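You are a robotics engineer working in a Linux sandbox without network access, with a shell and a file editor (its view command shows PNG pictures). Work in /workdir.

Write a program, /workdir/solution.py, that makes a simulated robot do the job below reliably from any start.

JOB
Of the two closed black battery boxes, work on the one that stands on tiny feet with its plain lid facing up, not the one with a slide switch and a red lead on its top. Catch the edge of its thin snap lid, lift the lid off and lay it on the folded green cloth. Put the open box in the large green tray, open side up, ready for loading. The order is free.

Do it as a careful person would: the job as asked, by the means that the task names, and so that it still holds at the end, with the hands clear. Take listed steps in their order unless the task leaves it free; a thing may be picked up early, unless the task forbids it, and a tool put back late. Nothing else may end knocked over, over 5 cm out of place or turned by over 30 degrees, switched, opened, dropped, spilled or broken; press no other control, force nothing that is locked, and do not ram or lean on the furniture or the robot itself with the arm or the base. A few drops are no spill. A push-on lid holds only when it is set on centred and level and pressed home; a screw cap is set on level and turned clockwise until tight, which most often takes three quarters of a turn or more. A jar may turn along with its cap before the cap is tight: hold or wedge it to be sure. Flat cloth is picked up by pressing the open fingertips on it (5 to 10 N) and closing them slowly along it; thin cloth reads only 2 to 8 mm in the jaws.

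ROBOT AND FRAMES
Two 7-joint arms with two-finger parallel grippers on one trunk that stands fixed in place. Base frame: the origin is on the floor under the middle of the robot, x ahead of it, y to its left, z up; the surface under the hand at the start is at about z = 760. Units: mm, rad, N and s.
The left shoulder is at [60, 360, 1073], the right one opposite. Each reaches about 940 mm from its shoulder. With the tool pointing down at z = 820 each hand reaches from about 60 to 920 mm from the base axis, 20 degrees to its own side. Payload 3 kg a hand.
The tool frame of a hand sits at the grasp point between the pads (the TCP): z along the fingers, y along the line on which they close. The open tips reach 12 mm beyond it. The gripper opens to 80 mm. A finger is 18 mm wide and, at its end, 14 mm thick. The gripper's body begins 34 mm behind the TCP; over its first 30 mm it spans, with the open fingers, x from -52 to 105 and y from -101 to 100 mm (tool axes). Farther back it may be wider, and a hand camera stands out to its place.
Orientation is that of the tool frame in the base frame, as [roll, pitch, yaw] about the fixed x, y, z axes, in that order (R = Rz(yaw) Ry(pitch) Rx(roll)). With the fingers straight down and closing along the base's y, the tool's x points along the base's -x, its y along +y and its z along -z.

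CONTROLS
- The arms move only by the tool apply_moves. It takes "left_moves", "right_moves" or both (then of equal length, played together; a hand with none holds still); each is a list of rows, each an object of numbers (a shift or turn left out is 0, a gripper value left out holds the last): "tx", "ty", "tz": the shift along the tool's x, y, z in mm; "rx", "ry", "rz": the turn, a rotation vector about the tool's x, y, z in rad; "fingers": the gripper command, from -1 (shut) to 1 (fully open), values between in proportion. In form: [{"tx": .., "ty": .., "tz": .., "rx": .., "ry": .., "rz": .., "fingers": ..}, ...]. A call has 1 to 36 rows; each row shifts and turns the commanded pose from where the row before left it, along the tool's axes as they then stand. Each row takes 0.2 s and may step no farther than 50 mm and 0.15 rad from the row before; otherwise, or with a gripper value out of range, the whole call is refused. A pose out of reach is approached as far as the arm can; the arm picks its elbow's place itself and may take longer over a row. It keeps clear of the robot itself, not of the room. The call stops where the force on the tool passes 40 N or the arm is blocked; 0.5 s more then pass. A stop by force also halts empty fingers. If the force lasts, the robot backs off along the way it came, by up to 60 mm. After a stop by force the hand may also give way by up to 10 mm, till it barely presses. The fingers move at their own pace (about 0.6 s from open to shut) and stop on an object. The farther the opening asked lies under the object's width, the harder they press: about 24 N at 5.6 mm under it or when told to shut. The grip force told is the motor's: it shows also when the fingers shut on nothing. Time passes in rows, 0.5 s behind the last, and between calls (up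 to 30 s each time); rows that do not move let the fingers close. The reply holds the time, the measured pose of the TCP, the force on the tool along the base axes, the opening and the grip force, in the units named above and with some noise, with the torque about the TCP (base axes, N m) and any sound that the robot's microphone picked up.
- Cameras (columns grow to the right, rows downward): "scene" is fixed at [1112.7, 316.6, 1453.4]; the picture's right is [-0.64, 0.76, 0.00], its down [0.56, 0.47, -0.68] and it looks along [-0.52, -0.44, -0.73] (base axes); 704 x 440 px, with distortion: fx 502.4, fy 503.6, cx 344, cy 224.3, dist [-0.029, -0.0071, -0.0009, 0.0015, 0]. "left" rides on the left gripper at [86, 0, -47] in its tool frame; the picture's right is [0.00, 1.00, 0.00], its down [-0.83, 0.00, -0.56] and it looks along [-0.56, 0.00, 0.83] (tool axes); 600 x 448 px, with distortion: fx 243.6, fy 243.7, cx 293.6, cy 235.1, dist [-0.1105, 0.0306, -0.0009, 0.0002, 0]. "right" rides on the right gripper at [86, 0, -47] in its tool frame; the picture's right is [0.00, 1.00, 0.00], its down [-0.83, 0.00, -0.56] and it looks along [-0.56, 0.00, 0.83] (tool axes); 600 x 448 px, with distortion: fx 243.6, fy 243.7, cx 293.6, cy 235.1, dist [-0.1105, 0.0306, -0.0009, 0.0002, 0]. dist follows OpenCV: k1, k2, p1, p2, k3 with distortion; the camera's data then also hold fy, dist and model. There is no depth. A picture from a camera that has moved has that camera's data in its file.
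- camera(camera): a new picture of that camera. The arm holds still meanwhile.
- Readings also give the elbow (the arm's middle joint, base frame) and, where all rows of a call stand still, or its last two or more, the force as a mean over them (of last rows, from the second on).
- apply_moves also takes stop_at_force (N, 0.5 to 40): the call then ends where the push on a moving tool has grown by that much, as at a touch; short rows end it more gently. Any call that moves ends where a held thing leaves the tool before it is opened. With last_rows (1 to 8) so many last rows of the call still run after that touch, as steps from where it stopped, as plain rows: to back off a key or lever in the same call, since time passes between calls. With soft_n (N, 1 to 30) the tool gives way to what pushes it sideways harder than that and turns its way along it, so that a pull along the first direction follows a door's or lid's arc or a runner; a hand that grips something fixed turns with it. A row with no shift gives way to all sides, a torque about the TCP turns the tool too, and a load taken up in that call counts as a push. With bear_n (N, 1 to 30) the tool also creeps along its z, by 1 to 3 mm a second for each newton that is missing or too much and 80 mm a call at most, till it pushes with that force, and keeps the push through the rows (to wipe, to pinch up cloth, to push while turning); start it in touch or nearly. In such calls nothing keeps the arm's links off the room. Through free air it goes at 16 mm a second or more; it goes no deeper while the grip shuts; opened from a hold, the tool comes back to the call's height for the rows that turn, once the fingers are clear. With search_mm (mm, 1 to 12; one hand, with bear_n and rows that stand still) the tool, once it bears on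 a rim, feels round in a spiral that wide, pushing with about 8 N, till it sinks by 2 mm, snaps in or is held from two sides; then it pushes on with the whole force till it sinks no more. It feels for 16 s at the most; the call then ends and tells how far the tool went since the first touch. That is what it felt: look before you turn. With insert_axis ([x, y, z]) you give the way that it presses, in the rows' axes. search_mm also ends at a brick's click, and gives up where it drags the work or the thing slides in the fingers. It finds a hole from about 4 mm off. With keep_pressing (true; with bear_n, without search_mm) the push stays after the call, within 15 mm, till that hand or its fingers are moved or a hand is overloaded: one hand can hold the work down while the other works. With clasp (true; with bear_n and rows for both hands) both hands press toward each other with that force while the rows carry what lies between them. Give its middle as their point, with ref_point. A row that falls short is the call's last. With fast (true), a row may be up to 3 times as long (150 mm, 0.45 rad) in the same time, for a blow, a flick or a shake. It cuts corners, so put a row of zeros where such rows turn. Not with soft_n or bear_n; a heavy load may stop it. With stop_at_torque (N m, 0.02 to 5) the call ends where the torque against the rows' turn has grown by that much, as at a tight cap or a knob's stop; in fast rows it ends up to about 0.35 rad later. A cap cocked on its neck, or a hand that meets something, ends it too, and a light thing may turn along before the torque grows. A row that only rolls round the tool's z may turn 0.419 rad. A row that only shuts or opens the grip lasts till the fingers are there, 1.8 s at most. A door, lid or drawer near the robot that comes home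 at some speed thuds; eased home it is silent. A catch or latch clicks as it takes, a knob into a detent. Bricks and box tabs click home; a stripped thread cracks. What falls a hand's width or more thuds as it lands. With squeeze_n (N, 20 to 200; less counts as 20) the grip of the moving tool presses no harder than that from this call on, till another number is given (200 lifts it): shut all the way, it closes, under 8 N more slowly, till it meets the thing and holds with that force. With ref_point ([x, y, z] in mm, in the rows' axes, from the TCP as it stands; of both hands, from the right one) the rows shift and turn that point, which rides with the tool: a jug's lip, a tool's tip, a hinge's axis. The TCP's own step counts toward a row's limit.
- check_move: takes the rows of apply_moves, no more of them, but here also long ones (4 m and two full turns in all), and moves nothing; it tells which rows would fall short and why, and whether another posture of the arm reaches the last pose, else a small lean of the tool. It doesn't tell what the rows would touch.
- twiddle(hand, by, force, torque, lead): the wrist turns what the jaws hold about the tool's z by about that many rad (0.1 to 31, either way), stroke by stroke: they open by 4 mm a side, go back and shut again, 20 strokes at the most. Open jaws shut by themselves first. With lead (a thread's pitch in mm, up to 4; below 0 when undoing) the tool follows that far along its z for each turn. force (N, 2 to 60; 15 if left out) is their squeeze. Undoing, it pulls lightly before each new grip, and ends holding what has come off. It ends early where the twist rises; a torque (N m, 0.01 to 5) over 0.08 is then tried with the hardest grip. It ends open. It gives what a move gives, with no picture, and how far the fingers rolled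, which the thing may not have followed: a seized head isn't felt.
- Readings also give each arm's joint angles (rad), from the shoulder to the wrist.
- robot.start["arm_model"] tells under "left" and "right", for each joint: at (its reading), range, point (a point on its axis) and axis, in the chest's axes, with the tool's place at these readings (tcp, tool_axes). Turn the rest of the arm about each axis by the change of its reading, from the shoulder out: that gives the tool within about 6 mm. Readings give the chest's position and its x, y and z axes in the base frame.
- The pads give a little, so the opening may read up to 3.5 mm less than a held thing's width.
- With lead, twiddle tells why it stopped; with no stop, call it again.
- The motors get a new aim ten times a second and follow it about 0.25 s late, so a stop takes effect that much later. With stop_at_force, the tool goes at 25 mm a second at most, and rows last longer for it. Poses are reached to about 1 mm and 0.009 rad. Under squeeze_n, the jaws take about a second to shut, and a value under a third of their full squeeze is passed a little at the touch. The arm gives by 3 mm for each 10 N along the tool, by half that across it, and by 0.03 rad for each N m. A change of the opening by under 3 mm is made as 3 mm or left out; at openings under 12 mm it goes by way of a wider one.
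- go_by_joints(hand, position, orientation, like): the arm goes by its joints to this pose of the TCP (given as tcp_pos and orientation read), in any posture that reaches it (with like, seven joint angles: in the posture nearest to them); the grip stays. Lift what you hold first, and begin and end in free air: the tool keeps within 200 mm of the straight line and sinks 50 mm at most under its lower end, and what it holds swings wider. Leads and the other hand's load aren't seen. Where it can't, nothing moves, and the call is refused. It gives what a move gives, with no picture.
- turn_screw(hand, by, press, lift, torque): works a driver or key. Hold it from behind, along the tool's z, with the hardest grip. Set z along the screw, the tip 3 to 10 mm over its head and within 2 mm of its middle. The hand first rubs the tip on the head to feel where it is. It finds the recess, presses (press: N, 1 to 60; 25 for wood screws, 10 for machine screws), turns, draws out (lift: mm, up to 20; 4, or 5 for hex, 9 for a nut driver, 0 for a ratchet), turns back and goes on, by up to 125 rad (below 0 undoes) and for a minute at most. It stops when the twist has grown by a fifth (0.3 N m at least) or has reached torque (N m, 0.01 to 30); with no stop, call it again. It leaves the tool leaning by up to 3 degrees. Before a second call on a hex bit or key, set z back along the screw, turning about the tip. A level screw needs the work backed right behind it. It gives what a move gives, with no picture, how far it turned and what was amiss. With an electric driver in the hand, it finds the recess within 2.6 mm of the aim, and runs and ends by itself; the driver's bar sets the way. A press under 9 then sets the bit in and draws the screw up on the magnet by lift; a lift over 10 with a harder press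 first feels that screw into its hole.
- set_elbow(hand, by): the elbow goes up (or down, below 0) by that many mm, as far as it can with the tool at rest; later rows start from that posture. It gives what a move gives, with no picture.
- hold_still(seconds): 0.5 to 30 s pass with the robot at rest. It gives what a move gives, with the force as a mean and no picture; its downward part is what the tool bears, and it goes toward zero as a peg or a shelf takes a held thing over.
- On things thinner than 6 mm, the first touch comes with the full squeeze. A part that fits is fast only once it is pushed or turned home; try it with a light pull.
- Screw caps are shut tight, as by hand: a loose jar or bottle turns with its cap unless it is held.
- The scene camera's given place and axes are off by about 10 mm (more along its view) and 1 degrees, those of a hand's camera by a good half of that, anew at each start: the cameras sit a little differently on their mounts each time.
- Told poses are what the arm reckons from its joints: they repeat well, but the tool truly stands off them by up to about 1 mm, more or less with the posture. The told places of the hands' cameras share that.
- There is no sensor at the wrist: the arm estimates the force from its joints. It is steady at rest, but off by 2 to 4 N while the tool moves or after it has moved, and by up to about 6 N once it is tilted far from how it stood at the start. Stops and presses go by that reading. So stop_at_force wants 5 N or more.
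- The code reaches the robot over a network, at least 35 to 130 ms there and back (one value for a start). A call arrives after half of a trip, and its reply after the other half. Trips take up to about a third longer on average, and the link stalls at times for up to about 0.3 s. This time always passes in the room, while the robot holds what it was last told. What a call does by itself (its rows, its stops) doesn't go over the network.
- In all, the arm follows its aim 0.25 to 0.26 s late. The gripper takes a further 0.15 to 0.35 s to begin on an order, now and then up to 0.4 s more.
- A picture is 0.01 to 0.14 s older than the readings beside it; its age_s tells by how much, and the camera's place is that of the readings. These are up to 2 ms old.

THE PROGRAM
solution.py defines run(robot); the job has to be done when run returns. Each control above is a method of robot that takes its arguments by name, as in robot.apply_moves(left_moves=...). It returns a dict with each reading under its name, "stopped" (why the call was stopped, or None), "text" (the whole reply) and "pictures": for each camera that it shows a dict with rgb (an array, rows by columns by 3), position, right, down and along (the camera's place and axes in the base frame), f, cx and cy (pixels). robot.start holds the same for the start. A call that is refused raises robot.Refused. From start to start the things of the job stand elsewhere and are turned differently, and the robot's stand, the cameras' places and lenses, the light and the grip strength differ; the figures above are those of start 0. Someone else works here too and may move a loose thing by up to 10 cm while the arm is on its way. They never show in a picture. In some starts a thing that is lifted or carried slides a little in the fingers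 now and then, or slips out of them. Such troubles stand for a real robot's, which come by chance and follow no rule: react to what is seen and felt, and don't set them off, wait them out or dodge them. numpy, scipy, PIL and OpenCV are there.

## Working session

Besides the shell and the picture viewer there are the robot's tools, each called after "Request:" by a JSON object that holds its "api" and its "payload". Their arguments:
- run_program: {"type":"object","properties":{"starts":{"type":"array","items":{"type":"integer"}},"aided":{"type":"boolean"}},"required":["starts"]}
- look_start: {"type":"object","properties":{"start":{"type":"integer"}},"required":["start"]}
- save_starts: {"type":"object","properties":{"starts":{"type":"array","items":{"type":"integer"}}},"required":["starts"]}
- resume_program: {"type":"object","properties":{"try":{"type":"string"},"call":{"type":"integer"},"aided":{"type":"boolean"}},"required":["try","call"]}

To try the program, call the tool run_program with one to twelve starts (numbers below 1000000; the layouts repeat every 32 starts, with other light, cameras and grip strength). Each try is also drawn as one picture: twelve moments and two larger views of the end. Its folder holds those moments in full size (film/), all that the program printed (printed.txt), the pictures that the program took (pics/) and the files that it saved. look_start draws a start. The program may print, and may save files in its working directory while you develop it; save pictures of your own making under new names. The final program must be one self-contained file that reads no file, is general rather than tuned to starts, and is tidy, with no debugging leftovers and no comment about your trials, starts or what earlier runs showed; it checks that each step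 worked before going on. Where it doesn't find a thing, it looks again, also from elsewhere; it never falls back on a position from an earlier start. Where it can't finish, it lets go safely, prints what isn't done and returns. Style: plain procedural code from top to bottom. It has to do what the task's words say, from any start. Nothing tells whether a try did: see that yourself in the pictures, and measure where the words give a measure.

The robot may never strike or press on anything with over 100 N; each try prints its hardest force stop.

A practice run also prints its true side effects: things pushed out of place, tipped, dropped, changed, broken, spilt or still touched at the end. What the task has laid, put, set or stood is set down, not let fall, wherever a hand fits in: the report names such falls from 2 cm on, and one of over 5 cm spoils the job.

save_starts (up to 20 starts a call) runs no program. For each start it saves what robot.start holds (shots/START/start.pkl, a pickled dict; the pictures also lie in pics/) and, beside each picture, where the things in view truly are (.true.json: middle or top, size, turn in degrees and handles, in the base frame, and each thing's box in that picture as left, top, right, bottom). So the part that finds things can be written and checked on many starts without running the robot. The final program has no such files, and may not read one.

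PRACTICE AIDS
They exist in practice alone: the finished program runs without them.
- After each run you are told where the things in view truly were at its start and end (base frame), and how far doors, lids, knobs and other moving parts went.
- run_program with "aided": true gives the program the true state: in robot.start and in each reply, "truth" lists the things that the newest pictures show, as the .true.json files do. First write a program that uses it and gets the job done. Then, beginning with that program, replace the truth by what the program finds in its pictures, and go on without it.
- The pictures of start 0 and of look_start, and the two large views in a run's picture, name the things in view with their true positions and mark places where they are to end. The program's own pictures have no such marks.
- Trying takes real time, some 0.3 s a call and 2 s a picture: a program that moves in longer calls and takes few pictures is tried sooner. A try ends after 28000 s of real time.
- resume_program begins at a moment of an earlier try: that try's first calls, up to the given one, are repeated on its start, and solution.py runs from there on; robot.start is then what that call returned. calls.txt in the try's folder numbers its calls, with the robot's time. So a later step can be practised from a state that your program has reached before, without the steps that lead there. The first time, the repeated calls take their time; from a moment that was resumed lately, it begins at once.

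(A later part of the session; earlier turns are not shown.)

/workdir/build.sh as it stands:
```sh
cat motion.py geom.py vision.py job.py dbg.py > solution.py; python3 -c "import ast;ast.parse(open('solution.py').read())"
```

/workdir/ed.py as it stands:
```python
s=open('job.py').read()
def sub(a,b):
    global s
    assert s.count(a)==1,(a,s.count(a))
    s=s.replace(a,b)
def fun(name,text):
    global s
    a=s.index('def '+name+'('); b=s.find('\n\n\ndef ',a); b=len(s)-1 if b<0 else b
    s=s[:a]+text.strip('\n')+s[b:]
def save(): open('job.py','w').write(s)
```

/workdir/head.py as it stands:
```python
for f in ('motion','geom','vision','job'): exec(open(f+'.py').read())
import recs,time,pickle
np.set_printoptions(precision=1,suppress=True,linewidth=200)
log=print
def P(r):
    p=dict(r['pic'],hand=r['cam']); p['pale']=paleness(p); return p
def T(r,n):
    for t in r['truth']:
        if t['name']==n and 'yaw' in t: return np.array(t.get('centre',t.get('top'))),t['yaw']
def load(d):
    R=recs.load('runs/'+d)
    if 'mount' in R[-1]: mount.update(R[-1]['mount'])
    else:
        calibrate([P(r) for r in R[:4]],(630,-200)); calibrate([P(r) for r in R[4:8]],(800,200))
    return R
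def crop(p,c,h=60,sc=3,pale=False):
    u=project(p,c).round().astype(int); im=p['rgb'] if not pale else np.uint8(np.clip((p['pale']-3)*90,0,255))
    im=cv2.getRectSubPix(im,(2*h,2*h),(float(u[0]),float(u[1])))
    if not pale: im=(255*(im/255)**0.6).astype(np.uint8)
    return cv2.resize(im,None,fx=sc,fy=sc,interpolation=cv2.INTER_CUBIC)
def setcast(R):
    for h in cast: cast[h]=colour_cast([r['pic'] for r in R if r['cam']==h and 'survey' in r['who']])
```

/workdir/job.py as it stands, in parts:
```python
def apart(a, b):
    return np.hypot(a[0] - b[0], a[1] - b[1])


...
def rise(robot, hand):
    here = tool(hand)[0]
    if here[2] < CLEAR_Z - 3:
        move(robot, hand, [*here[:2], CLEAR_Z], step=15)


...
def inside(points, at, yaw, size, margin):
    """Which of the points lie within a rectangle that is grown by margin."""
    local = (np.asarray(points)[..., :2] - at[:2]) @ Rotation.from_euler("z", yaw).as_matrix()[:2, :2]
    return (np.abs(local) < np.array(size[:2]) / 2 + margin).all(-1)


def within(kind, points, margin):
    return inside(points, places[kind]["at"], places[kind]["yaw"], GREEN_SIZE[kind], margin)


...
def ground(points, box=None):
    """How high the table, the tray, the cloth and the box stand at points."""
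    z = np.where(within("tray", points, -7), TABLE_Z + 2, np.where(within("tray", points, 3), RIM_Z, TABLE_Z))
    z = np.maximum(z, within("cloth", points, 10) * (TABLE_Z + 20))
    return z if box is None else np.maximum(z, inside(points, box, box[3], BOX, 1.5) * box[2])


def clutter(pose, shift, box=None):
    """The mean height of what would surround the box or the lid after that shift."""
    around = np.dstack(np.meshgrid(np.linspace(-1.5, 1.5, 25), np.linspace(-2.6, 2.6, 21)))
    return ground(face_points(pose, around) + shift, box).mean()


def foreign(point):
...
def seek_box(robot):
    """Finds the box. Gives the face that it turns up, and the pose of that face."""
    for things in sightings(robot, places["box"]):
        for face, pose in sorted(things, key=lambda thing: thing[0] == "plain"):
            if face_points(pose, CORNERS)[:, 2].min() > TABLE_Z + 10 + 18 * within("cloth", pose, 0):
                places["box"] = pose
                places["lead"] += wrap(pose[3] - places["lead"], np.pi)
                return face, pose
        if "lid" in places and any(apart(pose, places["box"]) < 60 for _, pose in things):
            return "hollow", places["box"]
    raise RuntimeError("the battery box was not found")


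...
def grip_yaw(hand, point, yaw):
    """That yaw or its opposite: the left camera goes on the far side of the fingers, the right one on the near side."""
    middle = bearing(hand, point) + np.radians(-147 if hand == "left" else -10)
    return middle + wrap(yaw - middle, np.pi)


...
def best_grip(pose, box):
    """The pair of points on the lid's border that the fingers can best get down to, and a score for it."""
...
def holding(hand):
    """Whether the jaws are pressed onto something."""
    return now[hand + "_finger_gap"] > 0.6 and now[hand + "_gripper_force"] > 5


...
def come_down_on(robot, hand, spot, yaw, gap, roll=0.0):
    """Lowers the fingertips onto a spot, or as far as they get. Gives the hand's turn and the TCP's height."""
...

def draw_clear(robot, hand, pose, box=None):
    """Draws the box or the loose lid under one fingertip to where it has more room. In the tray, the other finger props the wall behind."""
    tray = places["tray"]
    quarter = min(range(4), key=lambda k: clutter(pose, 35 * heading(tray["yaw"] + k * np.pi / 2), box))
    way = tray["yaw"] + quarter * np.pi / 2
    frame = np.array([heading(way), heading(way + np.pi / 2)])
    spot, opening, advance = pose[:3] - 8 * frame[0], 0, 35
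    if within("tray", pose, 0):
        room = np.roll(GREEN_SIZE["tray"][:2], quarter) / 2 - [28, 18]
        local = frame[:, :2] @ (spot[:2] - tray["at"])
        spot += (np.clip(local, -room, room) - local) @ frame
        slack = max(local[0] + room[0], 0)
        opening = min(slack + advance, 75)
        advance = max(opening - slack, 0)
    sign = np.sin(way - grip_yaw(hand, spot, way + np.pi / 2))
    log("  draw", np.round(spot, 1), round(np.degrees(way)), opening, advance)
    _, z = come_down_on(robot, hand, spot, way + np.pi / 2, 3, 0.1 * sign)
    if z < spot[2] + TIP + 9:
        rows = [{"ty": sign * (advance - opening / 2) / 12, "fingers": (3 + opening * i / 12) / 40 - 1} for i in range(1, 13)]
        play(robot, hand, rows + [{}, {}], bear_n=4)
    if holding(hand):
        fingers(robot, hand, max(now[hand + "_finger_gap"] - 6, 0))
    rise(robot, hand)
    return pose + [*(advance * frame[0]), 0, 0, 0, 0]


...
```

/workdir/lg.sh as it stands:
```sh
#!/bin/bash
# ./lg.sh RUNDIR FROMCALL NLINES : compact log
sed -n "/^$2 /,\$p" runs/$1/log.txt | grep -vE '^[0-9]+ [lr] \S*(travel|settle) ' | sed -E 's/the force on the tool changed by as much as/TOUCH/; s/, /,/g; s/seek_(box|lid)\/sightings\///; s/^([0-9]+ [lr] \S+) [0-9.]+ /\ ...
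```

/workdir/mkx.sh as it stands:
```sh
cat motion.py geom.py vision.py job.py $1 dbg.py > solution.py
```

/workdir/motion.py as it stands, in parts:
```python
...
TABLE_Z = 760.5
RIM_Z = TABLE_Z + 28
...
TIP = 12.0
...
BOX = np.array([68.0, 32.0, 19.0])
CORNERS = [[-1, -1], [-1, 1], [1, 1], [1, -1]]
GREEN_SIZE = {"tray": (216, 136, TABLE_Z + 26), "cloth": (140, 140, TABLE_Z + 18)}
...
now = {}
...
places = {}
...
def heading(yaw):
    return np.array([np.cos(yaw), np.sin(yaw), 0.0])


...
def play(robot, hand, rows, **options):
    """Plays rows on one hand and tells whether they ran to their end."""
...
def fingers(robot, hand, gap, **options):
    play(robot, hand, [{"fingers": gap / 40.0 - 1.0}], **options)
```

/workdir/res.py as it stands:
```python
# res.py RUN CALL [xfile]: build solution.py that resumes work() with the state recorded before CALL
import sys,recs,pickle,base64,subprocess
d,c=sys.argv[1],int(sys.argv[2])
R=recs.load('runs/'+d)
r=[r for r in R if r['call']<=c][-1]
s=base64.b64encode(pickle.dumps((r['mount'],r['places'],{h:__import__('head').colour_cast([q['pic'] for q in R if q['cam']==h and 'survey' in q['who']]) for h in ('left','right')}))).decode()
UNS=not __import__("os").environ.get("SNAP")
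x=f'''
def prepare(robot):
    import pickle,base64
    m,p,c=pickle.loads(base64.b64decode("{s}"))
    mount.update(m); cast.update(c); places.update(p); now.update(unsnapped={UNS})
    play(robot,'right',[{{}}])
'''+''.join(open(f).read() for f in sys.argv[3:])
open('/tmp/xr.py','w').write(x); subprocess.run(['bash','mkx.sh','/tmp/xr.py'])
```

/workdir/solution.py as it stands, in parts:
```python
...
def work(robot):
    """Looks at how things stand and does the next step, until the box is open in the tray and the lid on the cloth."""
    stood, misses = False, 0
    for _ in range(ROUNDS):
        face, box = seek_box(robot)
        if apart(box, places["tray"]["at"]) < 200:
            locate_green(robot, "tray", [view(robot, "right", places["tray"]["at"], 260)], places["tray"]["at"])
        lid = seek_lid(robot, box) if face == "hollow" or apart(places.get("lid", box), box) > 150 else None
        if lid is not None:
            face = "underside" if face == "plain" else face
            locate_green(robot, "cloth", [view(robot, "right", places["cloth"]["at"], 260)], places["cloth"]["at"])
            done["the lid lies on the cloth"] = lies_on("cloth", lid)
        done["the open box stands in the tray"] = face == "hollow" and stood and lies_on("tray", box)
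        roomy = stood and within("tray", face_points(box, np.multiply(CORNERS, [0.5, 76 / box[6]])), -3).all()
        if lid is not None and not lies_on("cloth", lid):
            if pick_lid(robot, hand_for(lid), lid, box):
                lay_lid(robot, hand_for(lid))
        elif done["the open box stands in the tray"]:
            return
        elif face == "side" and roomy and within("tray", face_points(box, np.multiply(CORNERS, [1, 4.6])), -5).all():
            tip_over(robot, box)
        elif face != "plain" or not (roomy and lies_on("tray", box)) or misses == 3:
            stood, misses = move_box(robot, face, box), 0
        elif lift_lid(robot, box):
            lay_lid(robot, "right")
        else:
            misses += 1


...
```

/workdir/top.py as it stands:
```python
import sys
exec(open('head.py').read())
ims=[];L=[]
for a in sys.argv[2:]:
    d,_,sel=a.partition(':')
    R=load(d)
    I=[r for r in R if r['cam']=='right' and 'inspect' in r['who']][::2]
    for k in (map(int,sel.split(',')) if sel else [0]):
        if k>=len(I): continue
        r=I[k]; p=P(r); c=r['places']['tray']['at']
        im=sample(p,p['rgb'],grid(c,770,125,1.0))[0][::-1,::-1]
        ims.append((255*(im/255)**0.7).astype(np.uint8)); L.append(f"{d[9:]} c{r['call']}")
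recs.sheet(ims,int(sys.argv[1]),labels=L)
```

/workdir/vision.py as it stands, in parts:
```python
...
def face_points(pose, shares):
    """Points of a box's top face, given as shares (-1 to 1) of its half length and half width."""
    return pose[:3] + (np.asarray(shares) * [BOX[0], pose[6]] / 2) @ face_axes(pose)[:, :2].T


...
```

```bash
cd /workdir && grep -E "^  (draw|plan|picked|thing)|PIC.*inspect" runs/058_start20/log.txt | cut -c1-200 | head -90; python3 top.py 5 058_start20:0,1,2,3,4,5,6,7,8,9,10,11,12,13,14
```

```text
20 PIC 8 l seek_box/sightings/inspect ('box', [864, 73, 770], -94, 0) ('box lid', [864, 73, 779], -94, 0)
22 PIC 9 l seek_box/sightings/inspect ('box', [864, 73, 770], -94, 0) ('box lid', [864, 73, 779], -94, 0)
  thing plain [863.9  73.3 776.3] [175.8   0.2  -0. ] 0.98 0.03 0.034 0.1
45 PIC 16 r seek_box/sightings/inspect ('box', [651, -213, 771], -95, 0) ('box lid', [651, -213, 780], -94, 0)
47 PIC 17 r seek_box/sightings/inspect ('box', [651, -213, 771], -95, 0) ('box lid', [651, -213, 780], -94, 0)
  thing plain [ 650.8 -213.2  778.3] [175.1  -1.1   0.6] 1.0 0.04 0.032 0.12
77 PIC 22 r seek_box/sightings/inspect ('box', [652, -212, 771], -94, 0) ('box lid', [649, -245, 763], -94, 0)
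79 PIC 23 r seek_box/sightings/inspect ('box', [652, -212, 771], -94, 0) ('box lid', [649, -245, 763], -94, 0)
  thing plain [ 648.5 -244.4  760.7] [175.9  -3.3   5.5] 0.91 0.06 0.047 0.2
  thing hollow [ 652.4 -211.9  776.8] [174.9  -2.2   0.2] 0.79 0.11 0.285 0.32
  thing hollow [ 632.5 -227.1  769.3] [ 84.2 -12.9   2.9] 0.62 0.07 0.212 0.58
83 PIC 25 r seek_lid/sightings/inspect ('box', [652, -212, 771], -94, 0) ('box lid', [649, -245, 763], -94, 0)
85 PIC 26 r seek_lid/sightings/inspect ('box', [652, -212, 771], -94, 0) ('box lid', [649, -245, 763], -94, 0)
  thing underside [ 648.1 -244.7  762.5] [176.8  -2.9  -1.5] 0.92 0.05 0.053 0.27
  thing hollow [ 652.7 -211.2  778.6] [176.9  -2.9   3.9] 0.63 0.1 0.241 0.51
  thing hollow [ 632.6 -227.   769.8] [ 84.2 -13.7   0.7] 0.62 0.07 0.146 0.74
  plan -15.7 [ 624.3 -243.4  763.7] -3 32
  draw [ 646.7 -236.8  762.5] 280 75 15.456166400200857
95 PIC 28 r seek_box/sightings/inspect ('box', [699, -208, 800], 69, 90) ('box lid', [653, -253, 763], -94, 0)
97 PIC 29 r seek_box/sightings/inspect ('box', [703, -197, 796], 66, 90) ('box lid', [653, -253, 763], -94, 0)
  thing plain [ 652.4 -253.5  762.3] [175.8  -1.5   1.1] 1.0 0.04 0.057 0.09
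101 PIC 31 r seek_lid/sightings/inspect ('box', [703, -197, 796], 66, 90) ('box lid', [653, -253, 763], -94, 0)
103 PIC 32 r seek_lid/sightings/inspect ('box', [703, -197, 796], 66, 90) ('box lid', [653, -253, 763], -94, 0)
  thing plain [ 652.5 -253.4  762. ] [-3.9  2.  -1.4] 0.92 0.03 0.061 0.11
  plan -27.6 [ 652.5 -253.4  762. ] 176 32
  draw [ 651.4 -245.5  762. ] 278 75 1.2164650139794162
112 PIC 34 r seek_box/sightings/inspect ('box', [773, -175, 771], 155, 180) ('box lid', [653, -254, 763], -93, 0)
114 PIC 35 r seek_box/sightings/inspect ('box', [773, -175, 771], 155, 180) ('box lid', [653, -254, 763], -93, 0)
  thing plain [ 652.2 -254.4  762.1] [176.3  -1.6   1.1] 1.0 0.04 0.052 0.09
118 PIC 37 r seek_lid/sightings/inspect ('box', [773, -175, 771], 155, 180) ('box lid', [653, -254, 763], -93, 0)
120 PIC 38 r seek_lid/sightings/inspect ('box', [773, -175, 771], 155, 180) ('box lid', [653, -254, 763], -93, 0)
  thing plain [ 652.3 -254.2  762.5] [-3.5  2.2 -1. ] 0.94 0.04 0.054 0.11
  plan -26.9 [ 652.3 -254.2  762.5] 176 32
  draw [ 651.2 -246.3  762.5] 278 75 0.45719763454957274
129 PIC 40 r seek_box/sightings/inspect ('box', [763, -187, 771], 144, 180) ('box lid', [652, -255, 763], -93, 0)
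131 PIC 41 r seek_box/sightings/inspect ('box', [763, -187, 771], 144, 180) ('box lid', [652, -255, 763], -93, 0)
  thing plain [ 651.6 -255.6  762.4] [176.2  -1.7   1.2] 1.0 0.04 0.052 0.07
135 PIC 43 r seek_lid/sightings/inspect ('box', [763, -187, 771], 144, 180) ('box lid', [652, -255, 763], -93, 0)
137 PIC 44 r seek_lid/sightings/inspect ('box', [763, -187, 771], 144, 180) ('box lid', [652, -255, 763], -93, 0)
  thing plain [ 652.  -255.4  761.6] [-3.8  2.1 -1.3] 0.95 0.04 0.053 0.1
  plan -27.9 [ 652.  -255.4  761.6] 176 32
  draw [ 650.9 -247.4  761.6] 278 75 2.375144505490482
147 PIC 46 r seek_box/sightings/inspect ('box', [731, -206, 780], 63, 105) ('box lid', [653, -260, 763], -93, 0)
149 PIC 47 r seek_box/sightings/inspect ('box', [731, -206, 780], 63, 105) ('box lid', [653, -260, 763], -93, 0)
  thing plain [ 652.6 -259.8  762.1] [176.7  -1.8   0.8] 1.0 0.04 0.052 0.07
  thing hollow [ 730.6 -209.5  770.8] [143.7  16.8  43.1] 0.62 0.04 0.16 0.49
153 PIC 49 r seek_lid/sightings/inspect ('box', [731, -206, 780], 63, 105) ('box lid', [653, -260, 763], -93, 0)
155 PIC 50 r seek_lid/sightings/inspect ('box', [731, -206, 780], 63, 105) ('box lid', [653, -260, 763], -93, 0)
  thing plain [ 652.8 -259.5  762.2] [-3.   1.8 -1.3] 0.95 0.04 0.051 0.11
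  plan -27.3 [ 652.8 -259.5  762.2] 177 32
  draw [ 651.6 -251.6  762.2] 278 75 1.113860963356018
164 PIC 52 r seek_box/sightings/inspect ('box', [722, -211, 778], -142, 90) ('box lid', [654, -261, 763], -92, 0)
166 PIC 53 r seek_box/sightings/inspect ('box', [722, -211, 778], -142, 90) ('box lid', [654, -261, 763], -92, 0)
  thing plain [ 652.8 -261.2  762.7] [177.5  -1.9   1.1] 1.0 0.04 0.048 0.07
  thing hollow [ 727.8 -207.6  767.7] [145.    0.5 -13.1] 0.61 0.08 0.216 1.49
170 PIC 55 r seek_lid/sightings/inspect ('box', [722, -211, 778], -142, 90) ('box lid', [654, -261, 763], -92, 0)
172 PIC 56 r seek_lid/sightings/inspect ('box', [722, -211, 778], -142, 90) ('box lid', [654, -261, 763], -92, 0)
  thing plain [ 653.  -261.3  762.2] [-2.2  2.2 -1.3] 0.95 0.04 0.05 0.12
  plan -27.3 [ 653.  -261.3  762.2] 178 32
  draw [ 651.6 -253.4  762.2] 280 75 1.2887859039796439
181 PIC 58 r seek_box/sightings/inspect ('box', [713, -182, 781], 179, 163) ('box lid', [654, -262, 763], -91, 0)
183 PIC 59 r seek_box/sightings/inspect ('box', [713, -182, 781], 179, 163) ('box lid', [654, -262, 763], -91, 0)
  thing plain [ 653.2 -262.4  762.3] [178.2  -1.6   0.8] 1.0 0.04 0.048 0.08
  thing underside [ 711.2 -181.8  784.4] [ 90.  -10.2 -13.2] 1.0 0.03 0.071 0.66
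  draw [ 709.8 -173.9  784.4] 280 37.45065423238117 35.0
192 PIC 61 r seek_box/sightings/inspect ('box', [714, -223, 771], 175, 180) ('box lid', [657, -271, 763], -92, 0)
194 PIC 62 r seek_box/sightings/inspect ('box', [714, -223, 771], 175, 180) ('box lid', [657, -271, 763], -92, 0)
  thing underside [ 713.1 -222.4  775. ] [84.7  1.9 -1.6] 1.0 0.04 0.061 0.48
  thing plain [ 655.9 -270.5  763. ] [-1.5 -2.1 -0.4] 0.99 0.05 0.046 0.1
232 PIC 69 r seek_box/sightings/inspect ('box', [666, -256, 780], 10, 163) ('box lid', [654, -272, 763], -91, 0)
234 PIC 70 r seek_box/sightings/inspect ('box', [666, -256, 780], 10, 163) ('box lid', [654, -272, 763], -91, 0)
238 PIC 72 r seek_box/sightings/inspect ('box', [666, -256, 780], 10, 163) ('box lid', [654, -272, 763], -91, 0)
240 PIC 73 r seek_box/sightings/inspect ('box', [666, -256, 780], 10, 163) ('box lid', [654, -272, 763], -91, 0)
  thing underside [ 665.  -256.5  783.6] [101.1  10.1  -4.1] 0.82 0.67 0.091 0.54
253 PIC 77 r seek_box/sightings/inspect ('box', [669, -254, 779], 12, 165) ('box lid', [654, -272, 763], -91, 0)
255 PIC 78 r seek_box/sightings/inspect ('box', [669, -254, 779], 12, 165) ('box lid', [654, -272, 763], -91, 0)
259 PIC 80 r seek_box/sightings/inspect ('box', [669, -254, 779], 12, 165) ('box lid', [654, -272, 763], -91, 0)
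261 PIC 81 r seek_box/sightings/inspect ('box', [669, -254, 779], 12, 165) ('box lid', [654, -272, 763], -91, 0)
  thing underside [ 667.6 -254.2  783.7] [103.5   9.4  -3.6] 0.72 0.63 0.101 0.48
299 PIC 88 r seek_box/sightings/inspect ('box', [657, -225, 771], -95, 0) ('box lid', [654, -273, 763], -91, 0)
301 PIC 89 r seek_box/sightings/inspect ('box', [657, -225, 771], -95, 0) ('box lid', [654, -273, 763], -91, 0)
  thing plain [ 653.6 -272.4  762.1] [-1.9  2.  -0.9] 1.0 0.04 0.041 0.14
  thing hollow [ 657.3 -224.4  777.4] [174.4  -1.6   0.3] 0.91 0.13 0.296 0.3
305 PIC 91 r seek_lid/sightings/inspect ('box', [657, -225, 771], -95, 0) ('box lid', [654, -273, 763], -91, 0)
307 PIC 92 r seek_lid/sightings/inspect ('box', [657, -225, 771], -95, 0) ('box lid', [654, -273, 763], -91, 0)
  thing plain [ 653.5 -272.4  762.6] [-1.5  2.4 -1.4] 1.0 0.04 0.041 0.13
  thing hollow [ 657.4 -224.9  776.6] [174.9  -2.3  -6.8] 0.83 0.11 0.271 0.43
  plan -27.0 [ 653.5 -272.4  762.6] 179 32
  draw [ 661.4 -271.   762.6] 190 75 0
316 PIC 94 r seek_box/sightings/inspect ('box', [709, -190, 771], 0, 0) ('box lid', [653, -272, 763], -91, 0)
```

View /workdir/pics/a.png

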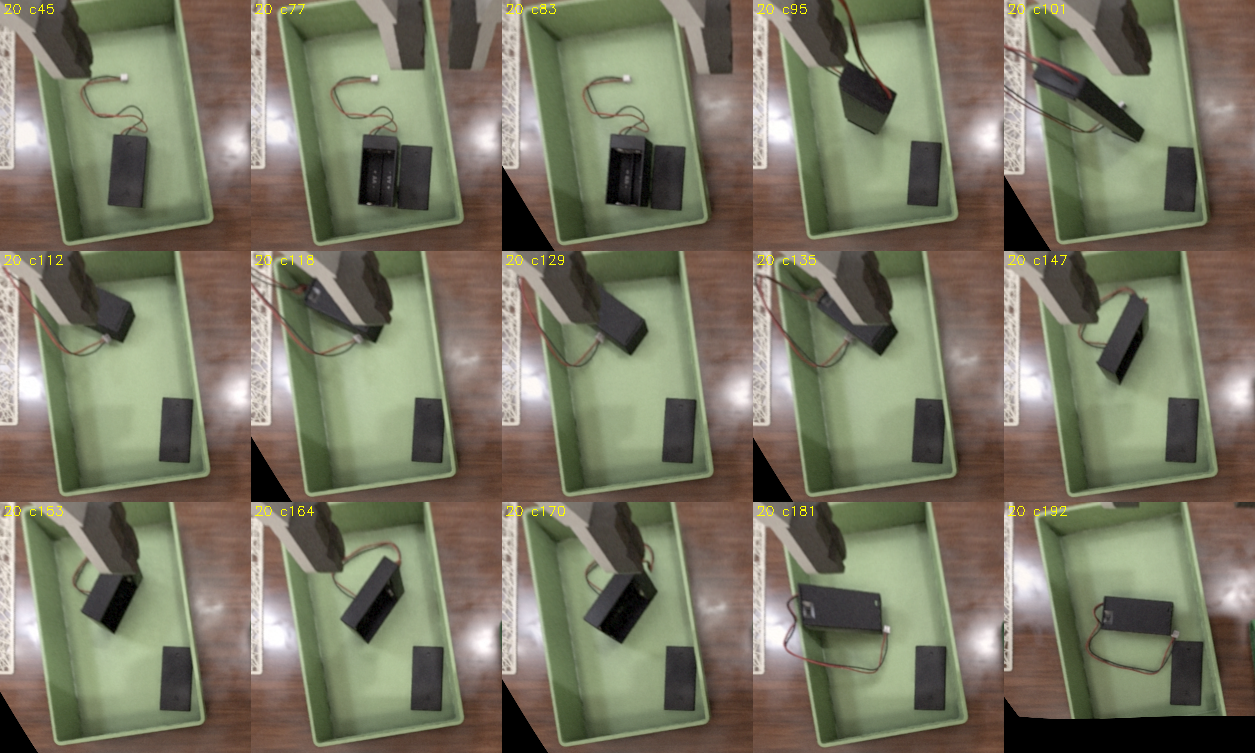

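```bash
cd /workdir && cat > /tmp/e.py <<'E'
exec(open('ed.py').read())
fun('clutter','''
def clutter(pose, shift, box=None):
    """The mean height of what would surround the box or the lid after that shift. A thing in the tray is walled in."""
    around = face_points(pose, np.dstack(np.meshgrid(np.linspace(-1.5, 1.5, 25), np.linspace(-2.6, 2.6, 21)))) + shift
    return np.where(within("tray", pose, 0) & ~within("tray", around, 0), RIM_Z, ground(around, box)).mean()
''')
fun('draw_clear','''
def plan_draw(pose, quarter, box):
    """Plans a draw along one of the tray's four directions. Gives its cost, direction, first spot, opening and length."""
    tray = places["tray"]
    way = tray["yaw"] + quarter * np.pi / 2
    frame = np.array([heading(way), heading(way + np.pi / 2)])
    spot, opening, advance = pose[:3] - 8 * frame[0], 0, 35
    if within("tray", pose, 0):
        room = np.roll(GREEN_SIZE["tray"][:2], quarter) / 2 - [28, 18]
        local = frame[:, :2] @ (spot[:2] - tray["at"])
        spot += (np.clip(local, -room, room) - local) @ frame
        slack = max(local[0] + room[0], 0)
        opening = min(slack + advance, 75)
        advance = max(opening - slack, 0)
    swept = np.linspace(spot + (advance - opening - 7) * frame[0], spot + (advance + 7) * frame[0], 20)
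    blocked = box is not None and box[2] > spot[2] + 5 and inside(swept, box, box[3], BOX, 9).any()
    return clutter(pose, advance * frame[0], box) + 10 * blocked + 10 * (advance < 10), way, spot, opening, advance


def draw_clear(robot, hand, pose, box=None):
    """Draws the box or the lid under one fingertip to where it has more room. In the tray, the other finger props the wall behind."""
    _, way, spot, opening, advance = min((plan_draw(pose, quarter, box) for quarter in range(4)), key=lambda plan: plan[0])
    sign = np.sin(way - grip_yaw(hand, spot, way + np.pi / 2))
    log("  draw", np.round(spot, 1), round(np.degrees(way)), opening, advance)
    _, z = come_down_on(robot, hand, spot, way + np.pi / 2, 3, 0.1 * sign)
    if z < spot[2] + TIP + 9:
        rows = [{"ty": sign * (advance - opening / 2) / 12, "fingers": (3 + opening * i / 12) / 40 - 1} for i in range(1, 13)]
        play(robot, hand, rows + [{}, {}], bear_n=4)
    if holding(hand):
        fingers(robot, hand, max(now[hand + "_finger_gap"] - 6, 0))
    rise(robot, hand)
    return pose + [*(advance * heading(way)), 0, 0, 0, 0]
''')
sub('''            if face_points(pose, CORNERS)[:, 2].min() > TABLE_Z + 10 + 18 * within("cloth", pose, 0):
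''','''            if corner_heights(pose).min() > 10:
''')
sub('''any(apart(pose, places["box"]) < 60 for _, pose in things)''','''any(apart(pose, places["box"]) < 60 and corner_heights(pose).max() > 10 for _, pose in things)''')
sub('''def clutter(''','''def corner_heights(pose):
    """How high the corners of a face stand over the table, or over the cloth if it is there."""
    return face_points(pose, CORNERS)[:, 2] - TABLE_Z - 18 * within("cloth", pose, 0)


def clutter(''')
save()
E
python3 /tmp/e.py; ./build.sh; cat head.py
cat > t_draw.py <<'E'
exec(open('head.py').read())
R=load('058_start20')
r=[r for r in R if r['call']==85][0]; places.update(r['places']); print(places['tray'])
D=np.radians
def pose(x,y,z,yaw): return np.array([x,y,z,D(yaw),0,0,32.])
for l,b in [(pose(648.1,-244.7,762.5,176.8),pose(652.4,-211.9,776.8,175)),(pose(653.5,-272.4,762.6,-1.5),pose(657.3,-224.4,777.4,174.4)),(pose(709.8,-181.8,784,90),None)]:
    print([ (round(p[0]-760,1),round(np.degrees(p[1])),round(p[3]),round(p[4])) for p in (plan_draw(l,q,b) for q in range(4))])
# random: how many draws until a grip exists
rng=np.random.default_rng(0); t=places['tray']; from collections import Counter
C=Counter(); bad=[]
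for n in range(600):
    b=pose(*(t['at']+(rng.uniform(-60,-20)*heading(t['yaw'])+rng.uniform(-15,15)*heading(t['yaw']+np.pi/2))[:2]),778,np.degrees(t['yaw'])-15+rng.normal()*5)
    while True:
        l=pose(*(b[:2]+rng.uniform(-70,70,2)),763,np.degrees(b[3])+rng.normal()*30)
        pts=face_points(l,np.dstack(np.meshgrid(np.linspace(-1,1,12),np.linspace(-1,1,6))))
        if within('tray',pts,-6).all() and not inside(pts,b,b[3],BOX,0).any(): break
    l0=l.copy();hist=[]
    for k in range(5):
        if best_grip(l,b)[2]>-4: break
        p=min((plan_draw(l,q,b) for q in range(4)),key=lambda p:p[0]); hist.append((round(p[0]-760),round(np.degrees(p[1])),round(p[4])))
        for s in range(int(p[4])):
            l2=l+[*heading(p[1]),0,0,0,0]; pts=face_points(l2,np.dstack(np.meshgrid(np.linspace(-1,1,12),np.linspace(-1,1,6))))
            if not within('tray',pts,-4).all(): hist.append('wall');break
            if inside(pts,b,b[3],BOX,-1).any(): hist.append('box');break
            l=l2
    C[k]+=1
    if k>=3: bad.append((np.round(l0[:2]-t['at']),round(np.degrees(l0[3])),np.round(b[:2]-t['at']),hist))
print(C); [print(x) for x in bad[:12]]
E
python3 t_draw.py
```

```text
for f in ('motion','geom','vision','job'): exec(open(f+'.py').read())
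import recs,time,pickle
np.set_printoptions(precision=1,suppress=True,linewidth=200)
log=print
def P(r):
    p=dict(r['pic'],hand=r['cam']); p['pale']=paleness(p); return p
def T(r,n):
    for t in r['truth']:
        if t['name']==n and 'yaw' in t: return np.array(t.get('centre',t.get('top'))),t['yaw']
def load(d):
    R=recs.load('runs/'+d)
    if 'mount' in R[-1]: mount.update(R[-1]['mount'])
    else:
        calibrate([P(r) for r in R[:4]],(630,-200)); calibrate([P(r) for r in R[4:8]],(800,200))
    return R
def crop(p,c,h=60,sc=3,pale=False):
    u=project(p,c).round().astype(int); im=p['rgb'] if not pale else np.uint8(np.clip((p['pale']-3)*90,0,255))
    im=cv2.getRectSubPix(im,(2*h,2*h),(float(u[0]),float(u[1])))
    if not pale: im=(255*(im/255)**0.6).astype(np.uint8)
    return cv2.resize(im,None,fx=sc,fy=sc,interpolation=cv2.INTER_CUBIC)
def setcast(R):
    for h in cast: cast[h]=colour_cast([r['pic'] for r in R if r['cam']==h and 'survey' in r['who']])
{'share': 0.7902615666389465, 'yaw': np.float64(0.17453292519943295), 'at': array([ 698.8, -207.8])}
[(np.float64(18.5), 10, 51, 35), (np.float64(18.0), 100, 39, 35), (np.float64(30.2), 190, 75, 0), (np.float64(22.5), 280, 75, 15)]
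[(np.float64(15.8), 10, 51, 35), (np.float64(19.4), 100, 35, 35), (np.float64(26.1), 190, 75, 0), (np.float64(36.1), 280, 75, 0)]
[(np.float64(16.2), 10, 75, 0), (np.float64(11.1), 100, 75, 19), (np.float64(6.2), 190, 75, 18), (np.float64(3.3), 280, 43, 35)]
Counter({0: 444, 1: 112, 4: 41, 2: 3})
(array([-57., -53.]), 12, array([-31.,  -9.]), [(13, 10, 35), 'box', (12, 10, 35), 'box', (12, 10, 35), 'box', (12, 10, 35), 'box', (12, 10, 35), 'box'])
(array([-70.,  26.]), 23, array([-31., -10.]), [(11, 10, 35), 'box', (11, 10, 35), 'box', (11, 10, 35), 'box', (11, 10, 35), 'box', (11, 10, 35), 'box'])
(array([-13., -38.]), -10, array([-33.,   2.]), [(10, 10, 23), 'box', (16, 100, 35), 'box', (16, 100, 35), 'box', (16, 100, 35), 'box', (16, 100, 35), 'box'])
(array([-46., -37.]), -12, array([-28.,  -1.]), [(9, 10, 35), 'box', (17, 100, 35), 'box', (17, 100, 35), 'box', (17, 100, 35), 'box', (17, 100, 35), 'box'])
(array([-53., -49.]), 1, array([-33., -13.]), [(13, 10, 35), 'box', (12, 10, 35), 'box', (12, 10, 35), 'box', (12, 10, 35), 'box', (12, 10, 35), 'box'])
(array([-56., -42.]), -14, array([-30.,   1.]), [(10, 10, 35), (17, 100, 35), 'box', (17, 100, 35), 'box', (17, 100, 35), 'box', (17, 100, 35), 'box'])
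(array([-41., -42.]), 29, array([-34.,   8.]), [(9, 10, 35), 'box', (8, 10, 35), 'box', (8, 10, 35), 'box', (8, 10, 35), 'box', (8, 10, 35), 'box'])
(array([-34., -37.]), -9, array([-42.,  -2.]), [(17, 100, 35), 'box', (17, 100, 35), 'box', (17, 100, 35), 'box', (17, 100, 35), 'box', (17, 100, 35), 'box'])
(array([ 8., 27.]), -38, array([-29., -14.]), [(8, 190, 16), 'box', (17, 280, 35), 'box', (17, 190, 1), 'box', (17, 190, 1), 'box', (17, 190, 1), 'box'])
(array([-42., -39.]), -8, array([-37.,  -6.]), [(10, 10, 35), 'box', (17, 100, 35), 'box', (17, 100, 35), 'box', (17, 100, 35), 'box', (17, 100, 35), 'box'])
(array([-55., -47.]), -6, array([-43., -15.]), [(20, 100, 35), 'box', (20, 100, 35), 'box', (20, 100, 35), 'box', (20, 100, 35), 'box', (20, 100, 35), 'box'])
(array([ 16., -31.]), -8, array([-53., -17.]), [(4, 100, 35), 'box', (4, 100, 35), 'box', (4, 100, 35), 'box', (4, 100, 35), 'box', (4, 100, 35), 'box'])
```

```bash
cd /workdir && cat > /tmp/e.py <<'E'
exec(open('ed.py').read())
sub('''    swept = np.linspace(spot + (advance - opening - 7) * frame[0], spot + (advance + 7) * frame[0], 20)
    blocked = box is not None and box[2] > spot[2] + 5 and inside(swept, box, box[3], BOX, 9).any()
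    return clutter(pose, advance * frame[0], box) + 10 * blocked + 10 * (advance < 10), way, spot, opening, advance
''','''    cost = clutter(pose, advance * frame[0], box) + 10 * (advance < 10)
    if box is not None and box[2] > spot[2] + 5:
        swept = spot + np.linspace(advance - opening - 7, advance + 7, 20)[:, None] * frame[0]
        cost += 15 * inside(swept, box, box[3], BOX, 9).any()
    return cost, way, spot, opening, advance
''')
save()
E
python3 /tmp/e.py
cat > t_draw.py <<'E'
exec(open('head.py').read())
R=load('058_start20')
r=[r for r in R if r['call']==85][0]; places.update(r['places']); print(places['tray'])
D=np.radians
def pose(x,y,z,yaw): return np.array([x,y,z,D(yaw),0,0,32.])
for l,b in [(pose(648.1,-244.7,762.5,176.8),pose(652.4,-211.9,776.8,175)),(pose(653.5,-272.4,762.6,-1.5),pose(657.3,-224.4,777.4,174.4)),(pose(709.8,-181.8,784,90),None)]:
    print([ (round(p[0]-760,1),round(np.degrees(p[1])),round(p[3]),round(p[4])) for p in (plan_draw(l,q,b) for q in range(4))])
rng=np.random.default_rng(0); t=places['tray']; from collections import Counter
C=Counter(); bad=[]; PU=[]
G=np.dstack(np.meshgrid(np.linspace(-1,1,12),np.linspace(-1,1,6)))
for n in range(600):
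    b=pose(*(t['at']+(rng.uniform(-60,-20)*heading(t['yaw'])+rng.uniform(-15,15)*heading(t['yaw']+np.pi/2))[:2]),778,np.degrees(t['yaw'])-15+rng.normal()*5)
    while True:
        l=pose(*(b[:2]+rng.uniform(-70,70,2)),763,np.degrees(b[3])+rng.normal()*30)
        pts=face_points(l,G)
        if within('tray',pts,-6).all() and not inside(pts,b,b[3],BOX,0).any(): break
    l0=l.copy();b0=b.copy();hist=[]
    for k in range(5):
        if best_grip(l,b)[2]>-4: break
        p=min((plan_draw(l,q,b) for q in range(4)),key=lambda p:p[0]); hist.append((round(p[0]-760),round(np.degrees(p[1])),round(p[4])))
        for s in range(int(p[4])):
            l2=l+[*heading(p[1]),0,0,0,0]; pts=face_points(l2,G)
            if not within('tray',pts,-4).all(): hist.append('wall');break
            l=l2
            while inside(pts,b,b[3],BOX,-0.5).any():
                side=heading(b[3]+np.pi/2); side*=np.sign(side@(b-l)[:3]); b=b+[*(0.5*side),0,0,0,0]
    C[k]+=1; 
    if k: PU.append(apart(b,b0))
    if k>=3 or apart(b,b0)>15: bad.append((np.round(l0[:2]-t['at']),round(np.degrees(l0[3])),np.round(b0[:2]-t['at']),hist,round(apart(b,b0))))
print(C,np.percentile(PU,[50,75,90,97])); [print(x) for x in bad[:12]]
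E
python3 t_draw.py
```

```text
{'share': 0.7902615666389465, 'yaw': np.float64(0.17453292519943295), 'at': array([ 698.8, -207.8])}
[(np.float64(23.5), 10, 51, 35), (np.float64(23.0), 100, 39, 35), (np.float64(35.2), 190, 75, 0), (np.float64(27.5), 280, 75, 15)]
[(np.float64(15.8), 10, 51, 35), (np.float64(24.4), 100, 35, 35), (np.float64(26.1), 190, 75, 0), (np.float64(41.1), 280, 75, 0)]
[(np.float64(16.2), 10, 75, 0), (np.float64(11.1), 100, 75, 19), (np.float64(6.2), 190, 75, 18), (np.float64(3.3), 280, 43, 35)]
Counter({0: 444, 1: 127, 4: 17, 2: 11, 3: 1}) [ 0.   8.5 23.5 44.8]
(array([-70.,  26.]), 23, array([-31., -10.]), [(11, 10, 35), (10, 10, 32), (20, 10, 0), (20, 10, 0), (20, 10, 0)], 5)
(array([ 2., 11.]), -49, array([-48.,  -6.]), [(8, 280, 35), (4, 100, 35)], 20)
(array([-13., -38.]), -10, array([-33.,   2.]), [(10, 10, 23), (19, 10, 1), (19, 10, 1), (19, 10, 1), (19, 10, 1)], 2)
(array([-46., -37.]), -12, array([-28.,  -1.]), [(9, 10, 35), (9, 10, 20), (18, 10, 1), (18, 10, 1), (18, 10, 1)], 13)
(array([-56., -42.]), -14, array([-30.,   1.]), [(10, 10, 35), (22, 100, 35)], 32)
(array([-34., -37.]), -9, array([-42.,  -2.]), [(22, 100, 35), (21, 10, 35)], 43)
(array([ 8., 27.]), -38, array([-29., -14.]), [(8, 190, 16), (18, 190, 0), (18, 190, 0), (18, 190, 0), (18, 190, 0)], 1)
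(array([14., 33.]), -21, array([-18., -14.]), [(8, 190, 23), (18, 10, 6), (18, 10, 1), (18, 10, 1), (18, 10, 1)], 0)
(array([-8., 26.]), -29, array([-34., -14.]), [(17, 190, 0), (17, 190, 0), (17, 190, 0), (17, 190, 0), (17, 190, 0)], 0)
(array([-55., -47.]), -6, array([-43., -15.]), [(25, 100, 35), (22, 10, 35)], 42)
(array([ 41., -24.]), 38, array([-25.,   2.]), [(5, 100, 35)], 24)
(array([-2., 32.]), 22, array([-56., -13.]), [(4, 280, 35)], 23)
```

```bash
cd /workdir && cat > /tmp/e.py <<'E'
exec(open('ed.py').read())
sub('''        cost += 15 * inside(swept, box, box[3], BOX, 9).any()
''','''        cost += 30 * np.mean([inside(swept, box, box[3], BOX, margin) for margin in (-4, 2, 8)])
''')
save()
E
python3 /tmp/e.py; python3 t_draw.py; python3 res.py 058_start20 75; sed -n 70,78p runs/058_start20/calls.txt | cut -c1-150; ./lg.sh 058_start20 72 6
```

```text
{'share': 0.7902615666389465, 'yaw': np.float64(0.17453292519943295), 'at': array([ 698.8, -207.8])}
[(np.float64(8.5), 10, 51, 35), (np.float64(18.5), 100, 39, 35), (np.float64(21.2), 190, 75, 0), (np.float64(24.5), 280, 75, 15)]
[(np.float64(15.8), 10, 51, 35), (np.float64(25.4), 100, 35, 35), (np.float64(26.1), 190, 75, 0), (np.float64(38.1), 280, 75, 0)]
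[(np.float64(16.2), 10, 75, 0), (np.float64(11.1), 100, 75, 19), (np.float64(6.2), 190, 75, 18), (np.float64(3.3), 280, 43, 35)]
Counter({0: 444, 1: 134, 2: 15, 3: 6, 4: 1}) [ 0.  17.1 35.2 48.3]
(array([-70.,  26.]), 23, array([-31., -10.]), [(11, 10, 35), (10, 10, 32), (9, 280, 35)], 30)
(array([ 2., 11.]), -49, array([-48.,  -6.]), [(8, 280, 35), (4, 100, 35)], 20)
(array([-13., -38.]), -10, array([-33.,   2.]), [(10, 10, 23), (11, 100, 35)], 35)
(array([-46., -37.]), -12, array([-28.,  -1.]), [(9, 10, 35), (9, 10, 20), (16, 100, 35)], 46)
(array([-56., -42.]), -14, array([-30.,   1.]), [(10, 10, 35), (9, 10, 31), (13, 100, 35)], 43)
(array([ 8., 27.]), -38, array([-29., -14.]), [(8, 190, 16), (12, 280, 35)], 27)
(array([-8., 26.]), -29, array([-34., -14.]), [(10, 280, 35)], 19)
(array([-55., -47.]), -6, array([-43., -15.]), [(12, 10, 35), (10, 10, 30), (5, 100, 35)], 50)
(array([ 41., -24.]), 38, array([-25.,   2.]), [(5, 100, 35)], 24)
(array([-2., 32.]), 22, array([-56., -13.]), [(4, 280, 35)], 23)
(array([36., 42.]), -8, array([-28.,   3.]), [(4, 280, 35)], 16)
(array([-12.,  19.]), -42, array([-50.,  -9.]), [(9, 280, 35), (5, 100, 35)], 23)
70 114.8 s camera
71 117.8 s apply_moves
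72 117.8 s camera
73 118.9 s apply_moves
74 120.1 s apply_moves
75 121.2 s apply_moves
76 122.6 s apply_moves
77 122.6 s camera
78 124.2 s apply_moves
72 r lift_lid (box[652,-213,771],-93,0) (lid[651,-212,821],-95,1)
 lift 65 36 31.8
73 r lay_lid/carry [645.7,-269.6,830.9] [3.136,0.0,3.059] [0.1,0.7,0.3] g 0.0 28.3 the held thing left the tool; the commanded 
74 r lay_lid/set_down/let_go/fingers [645.7,-269.8,831.0] [3.136,0.0,3.059] [-0.3,1.0,-0.3] g 10.0 0.1 
75 r lay_lid/set_down/let_go/rise [645.8,-269.9,835.8] [3.136,0.0,3.059] [0.1,0.1,-1.7] g 10.0 0.1 
77 r inspect (box[652,-212,771],-94,0) (lid[649,-245,763],-94,0)
```

```bash
cd /workdir && sed -i 's/stood, misses = False, 0/stood, misses = True, 0/' solution.py && grep -n "stood, misses = " solution.py
```

```text
946:    stood, misses = True, 0
966:            stood, misses = move_box(robot, face, box), 0
```

Request:
{"api": "resume_program", "payload": {"try": "058_start20", "call": 75, "aided": true}}

```text
start 20: the program ran to its end; ended at 342 s after 143 calls; force stops 0; side effects: none; picture: runs/059_start20/film.png
truly, at the start (base frame, mm): footed battery box middle [864.0, 73.0, 770.0], turned -94.0 degrees; folded cleaning cloth middle [638.0, -422.0, 770.0], turned -83.0 degrees; kit tray top [699.0, -209.0, 762.0], turned -171.0 degrees; red jumper pin middle [702.0, 227.0, 763.0], turned 162.0 degrees; purple nine volt battery middle [747.0, 166.0, 769.0], turned -89.0 degrees; alkaline battery middle [748.0, 189.0, 768.0], turned 3.0 degrees; alkaline battery middle [748.0, 203.0, 768.0], turned 3.0 degrees; red battery lead middle [765.0, 102.0, 771.0]; red jumper wire middle [715.0, 262.0, 762.0]; kit tray middle [699.0, -209.0, 774.0], turned -171.0 degrees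; black battery lead middle [767.0, 104.0, 770.0]; red jumper wire middle [729.0, 264.0, 762.0]; barrel plug middle [750.0, 53.0, 766.0], turned 123.0 degrees; flat battery box lid middle [789.0, 127.0, 762.0], turned 86.0 degrees; flat battery box middle [789.0, 127.0, 771.0], turned 86.0 degrees; black jumper wire middle [720.0, 303.0, 762.0]
truly, at the end (base frame, mm): footed battery box middle [643.0, -177.0, 771.0], turned -40.0 degrees; folded cleaning cloth middle [638.0, -422.0, 770.0], turned -83.0 degrees; kit tray top [715.0, -195.0, 762.0], turned -171.0 degrees; propeller middle [558.0, -616.0, 804.0], turned to 0.0 degrees (shut 0.0, open 360.0); motor module middle [550.0, -610.0, 780.0], turned -90.0 degrees; footed battery box lid middle [631.0, -422.0, 781.0], turned -80.0 degrees; lamp module middle [650.0, -610.0, 775.0], turned -90.0 degrees; black jumper wire middle [720.0, 303.0, 762.0]; red jumper wire middle [715.0, 262.0, 762.0]; orange jumper wire middle [736.0, 304.0, 762.0]; red jumper wire middle [729.0, 264.0, 762.0]; green jumper wire middle [742.0, 308.0, 762.0]; white jumper wire middle [748.0, 303.0, 762.0]; blue jumper wire middle [755.0, 308.0, 762.0]; yellow jumper wire middle [761.0, 298.0, 762.0]; alkaline battery middle [748.0, 203.0, 768.0], turned 3.0 degrees
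truly, parts that move: red button cap slides from 0 (shut) to 0 (open) mm: -0 at the start, -0 to -0 on the way, -0 at the end; propeller turns from 0 (shut) to 360 (open) degrees: 0 at the start, 0 to 0 on the way, 0 at the end; yellow button cap slides from 0 (shut) to 0 (open) mm: -0 at the start, -0 to -0 on the way, -0 at the end; green button cap slides from 0 (shut) to 0 (open) mm: -0 at the start, -0 to -0 on the way, -0 at the end; blue button cap slides from 0 (shut) to 0 (open) mm: -0 at the start, -0 to -0 on the way, -0 at the end; white button cap slides from 0 (shut) to 0 (open) mm: -0 at the start, -0 to -0 on the way, -0 at the end
Done: the lid lies on the cloth
Done: the open box stands in the tray
```

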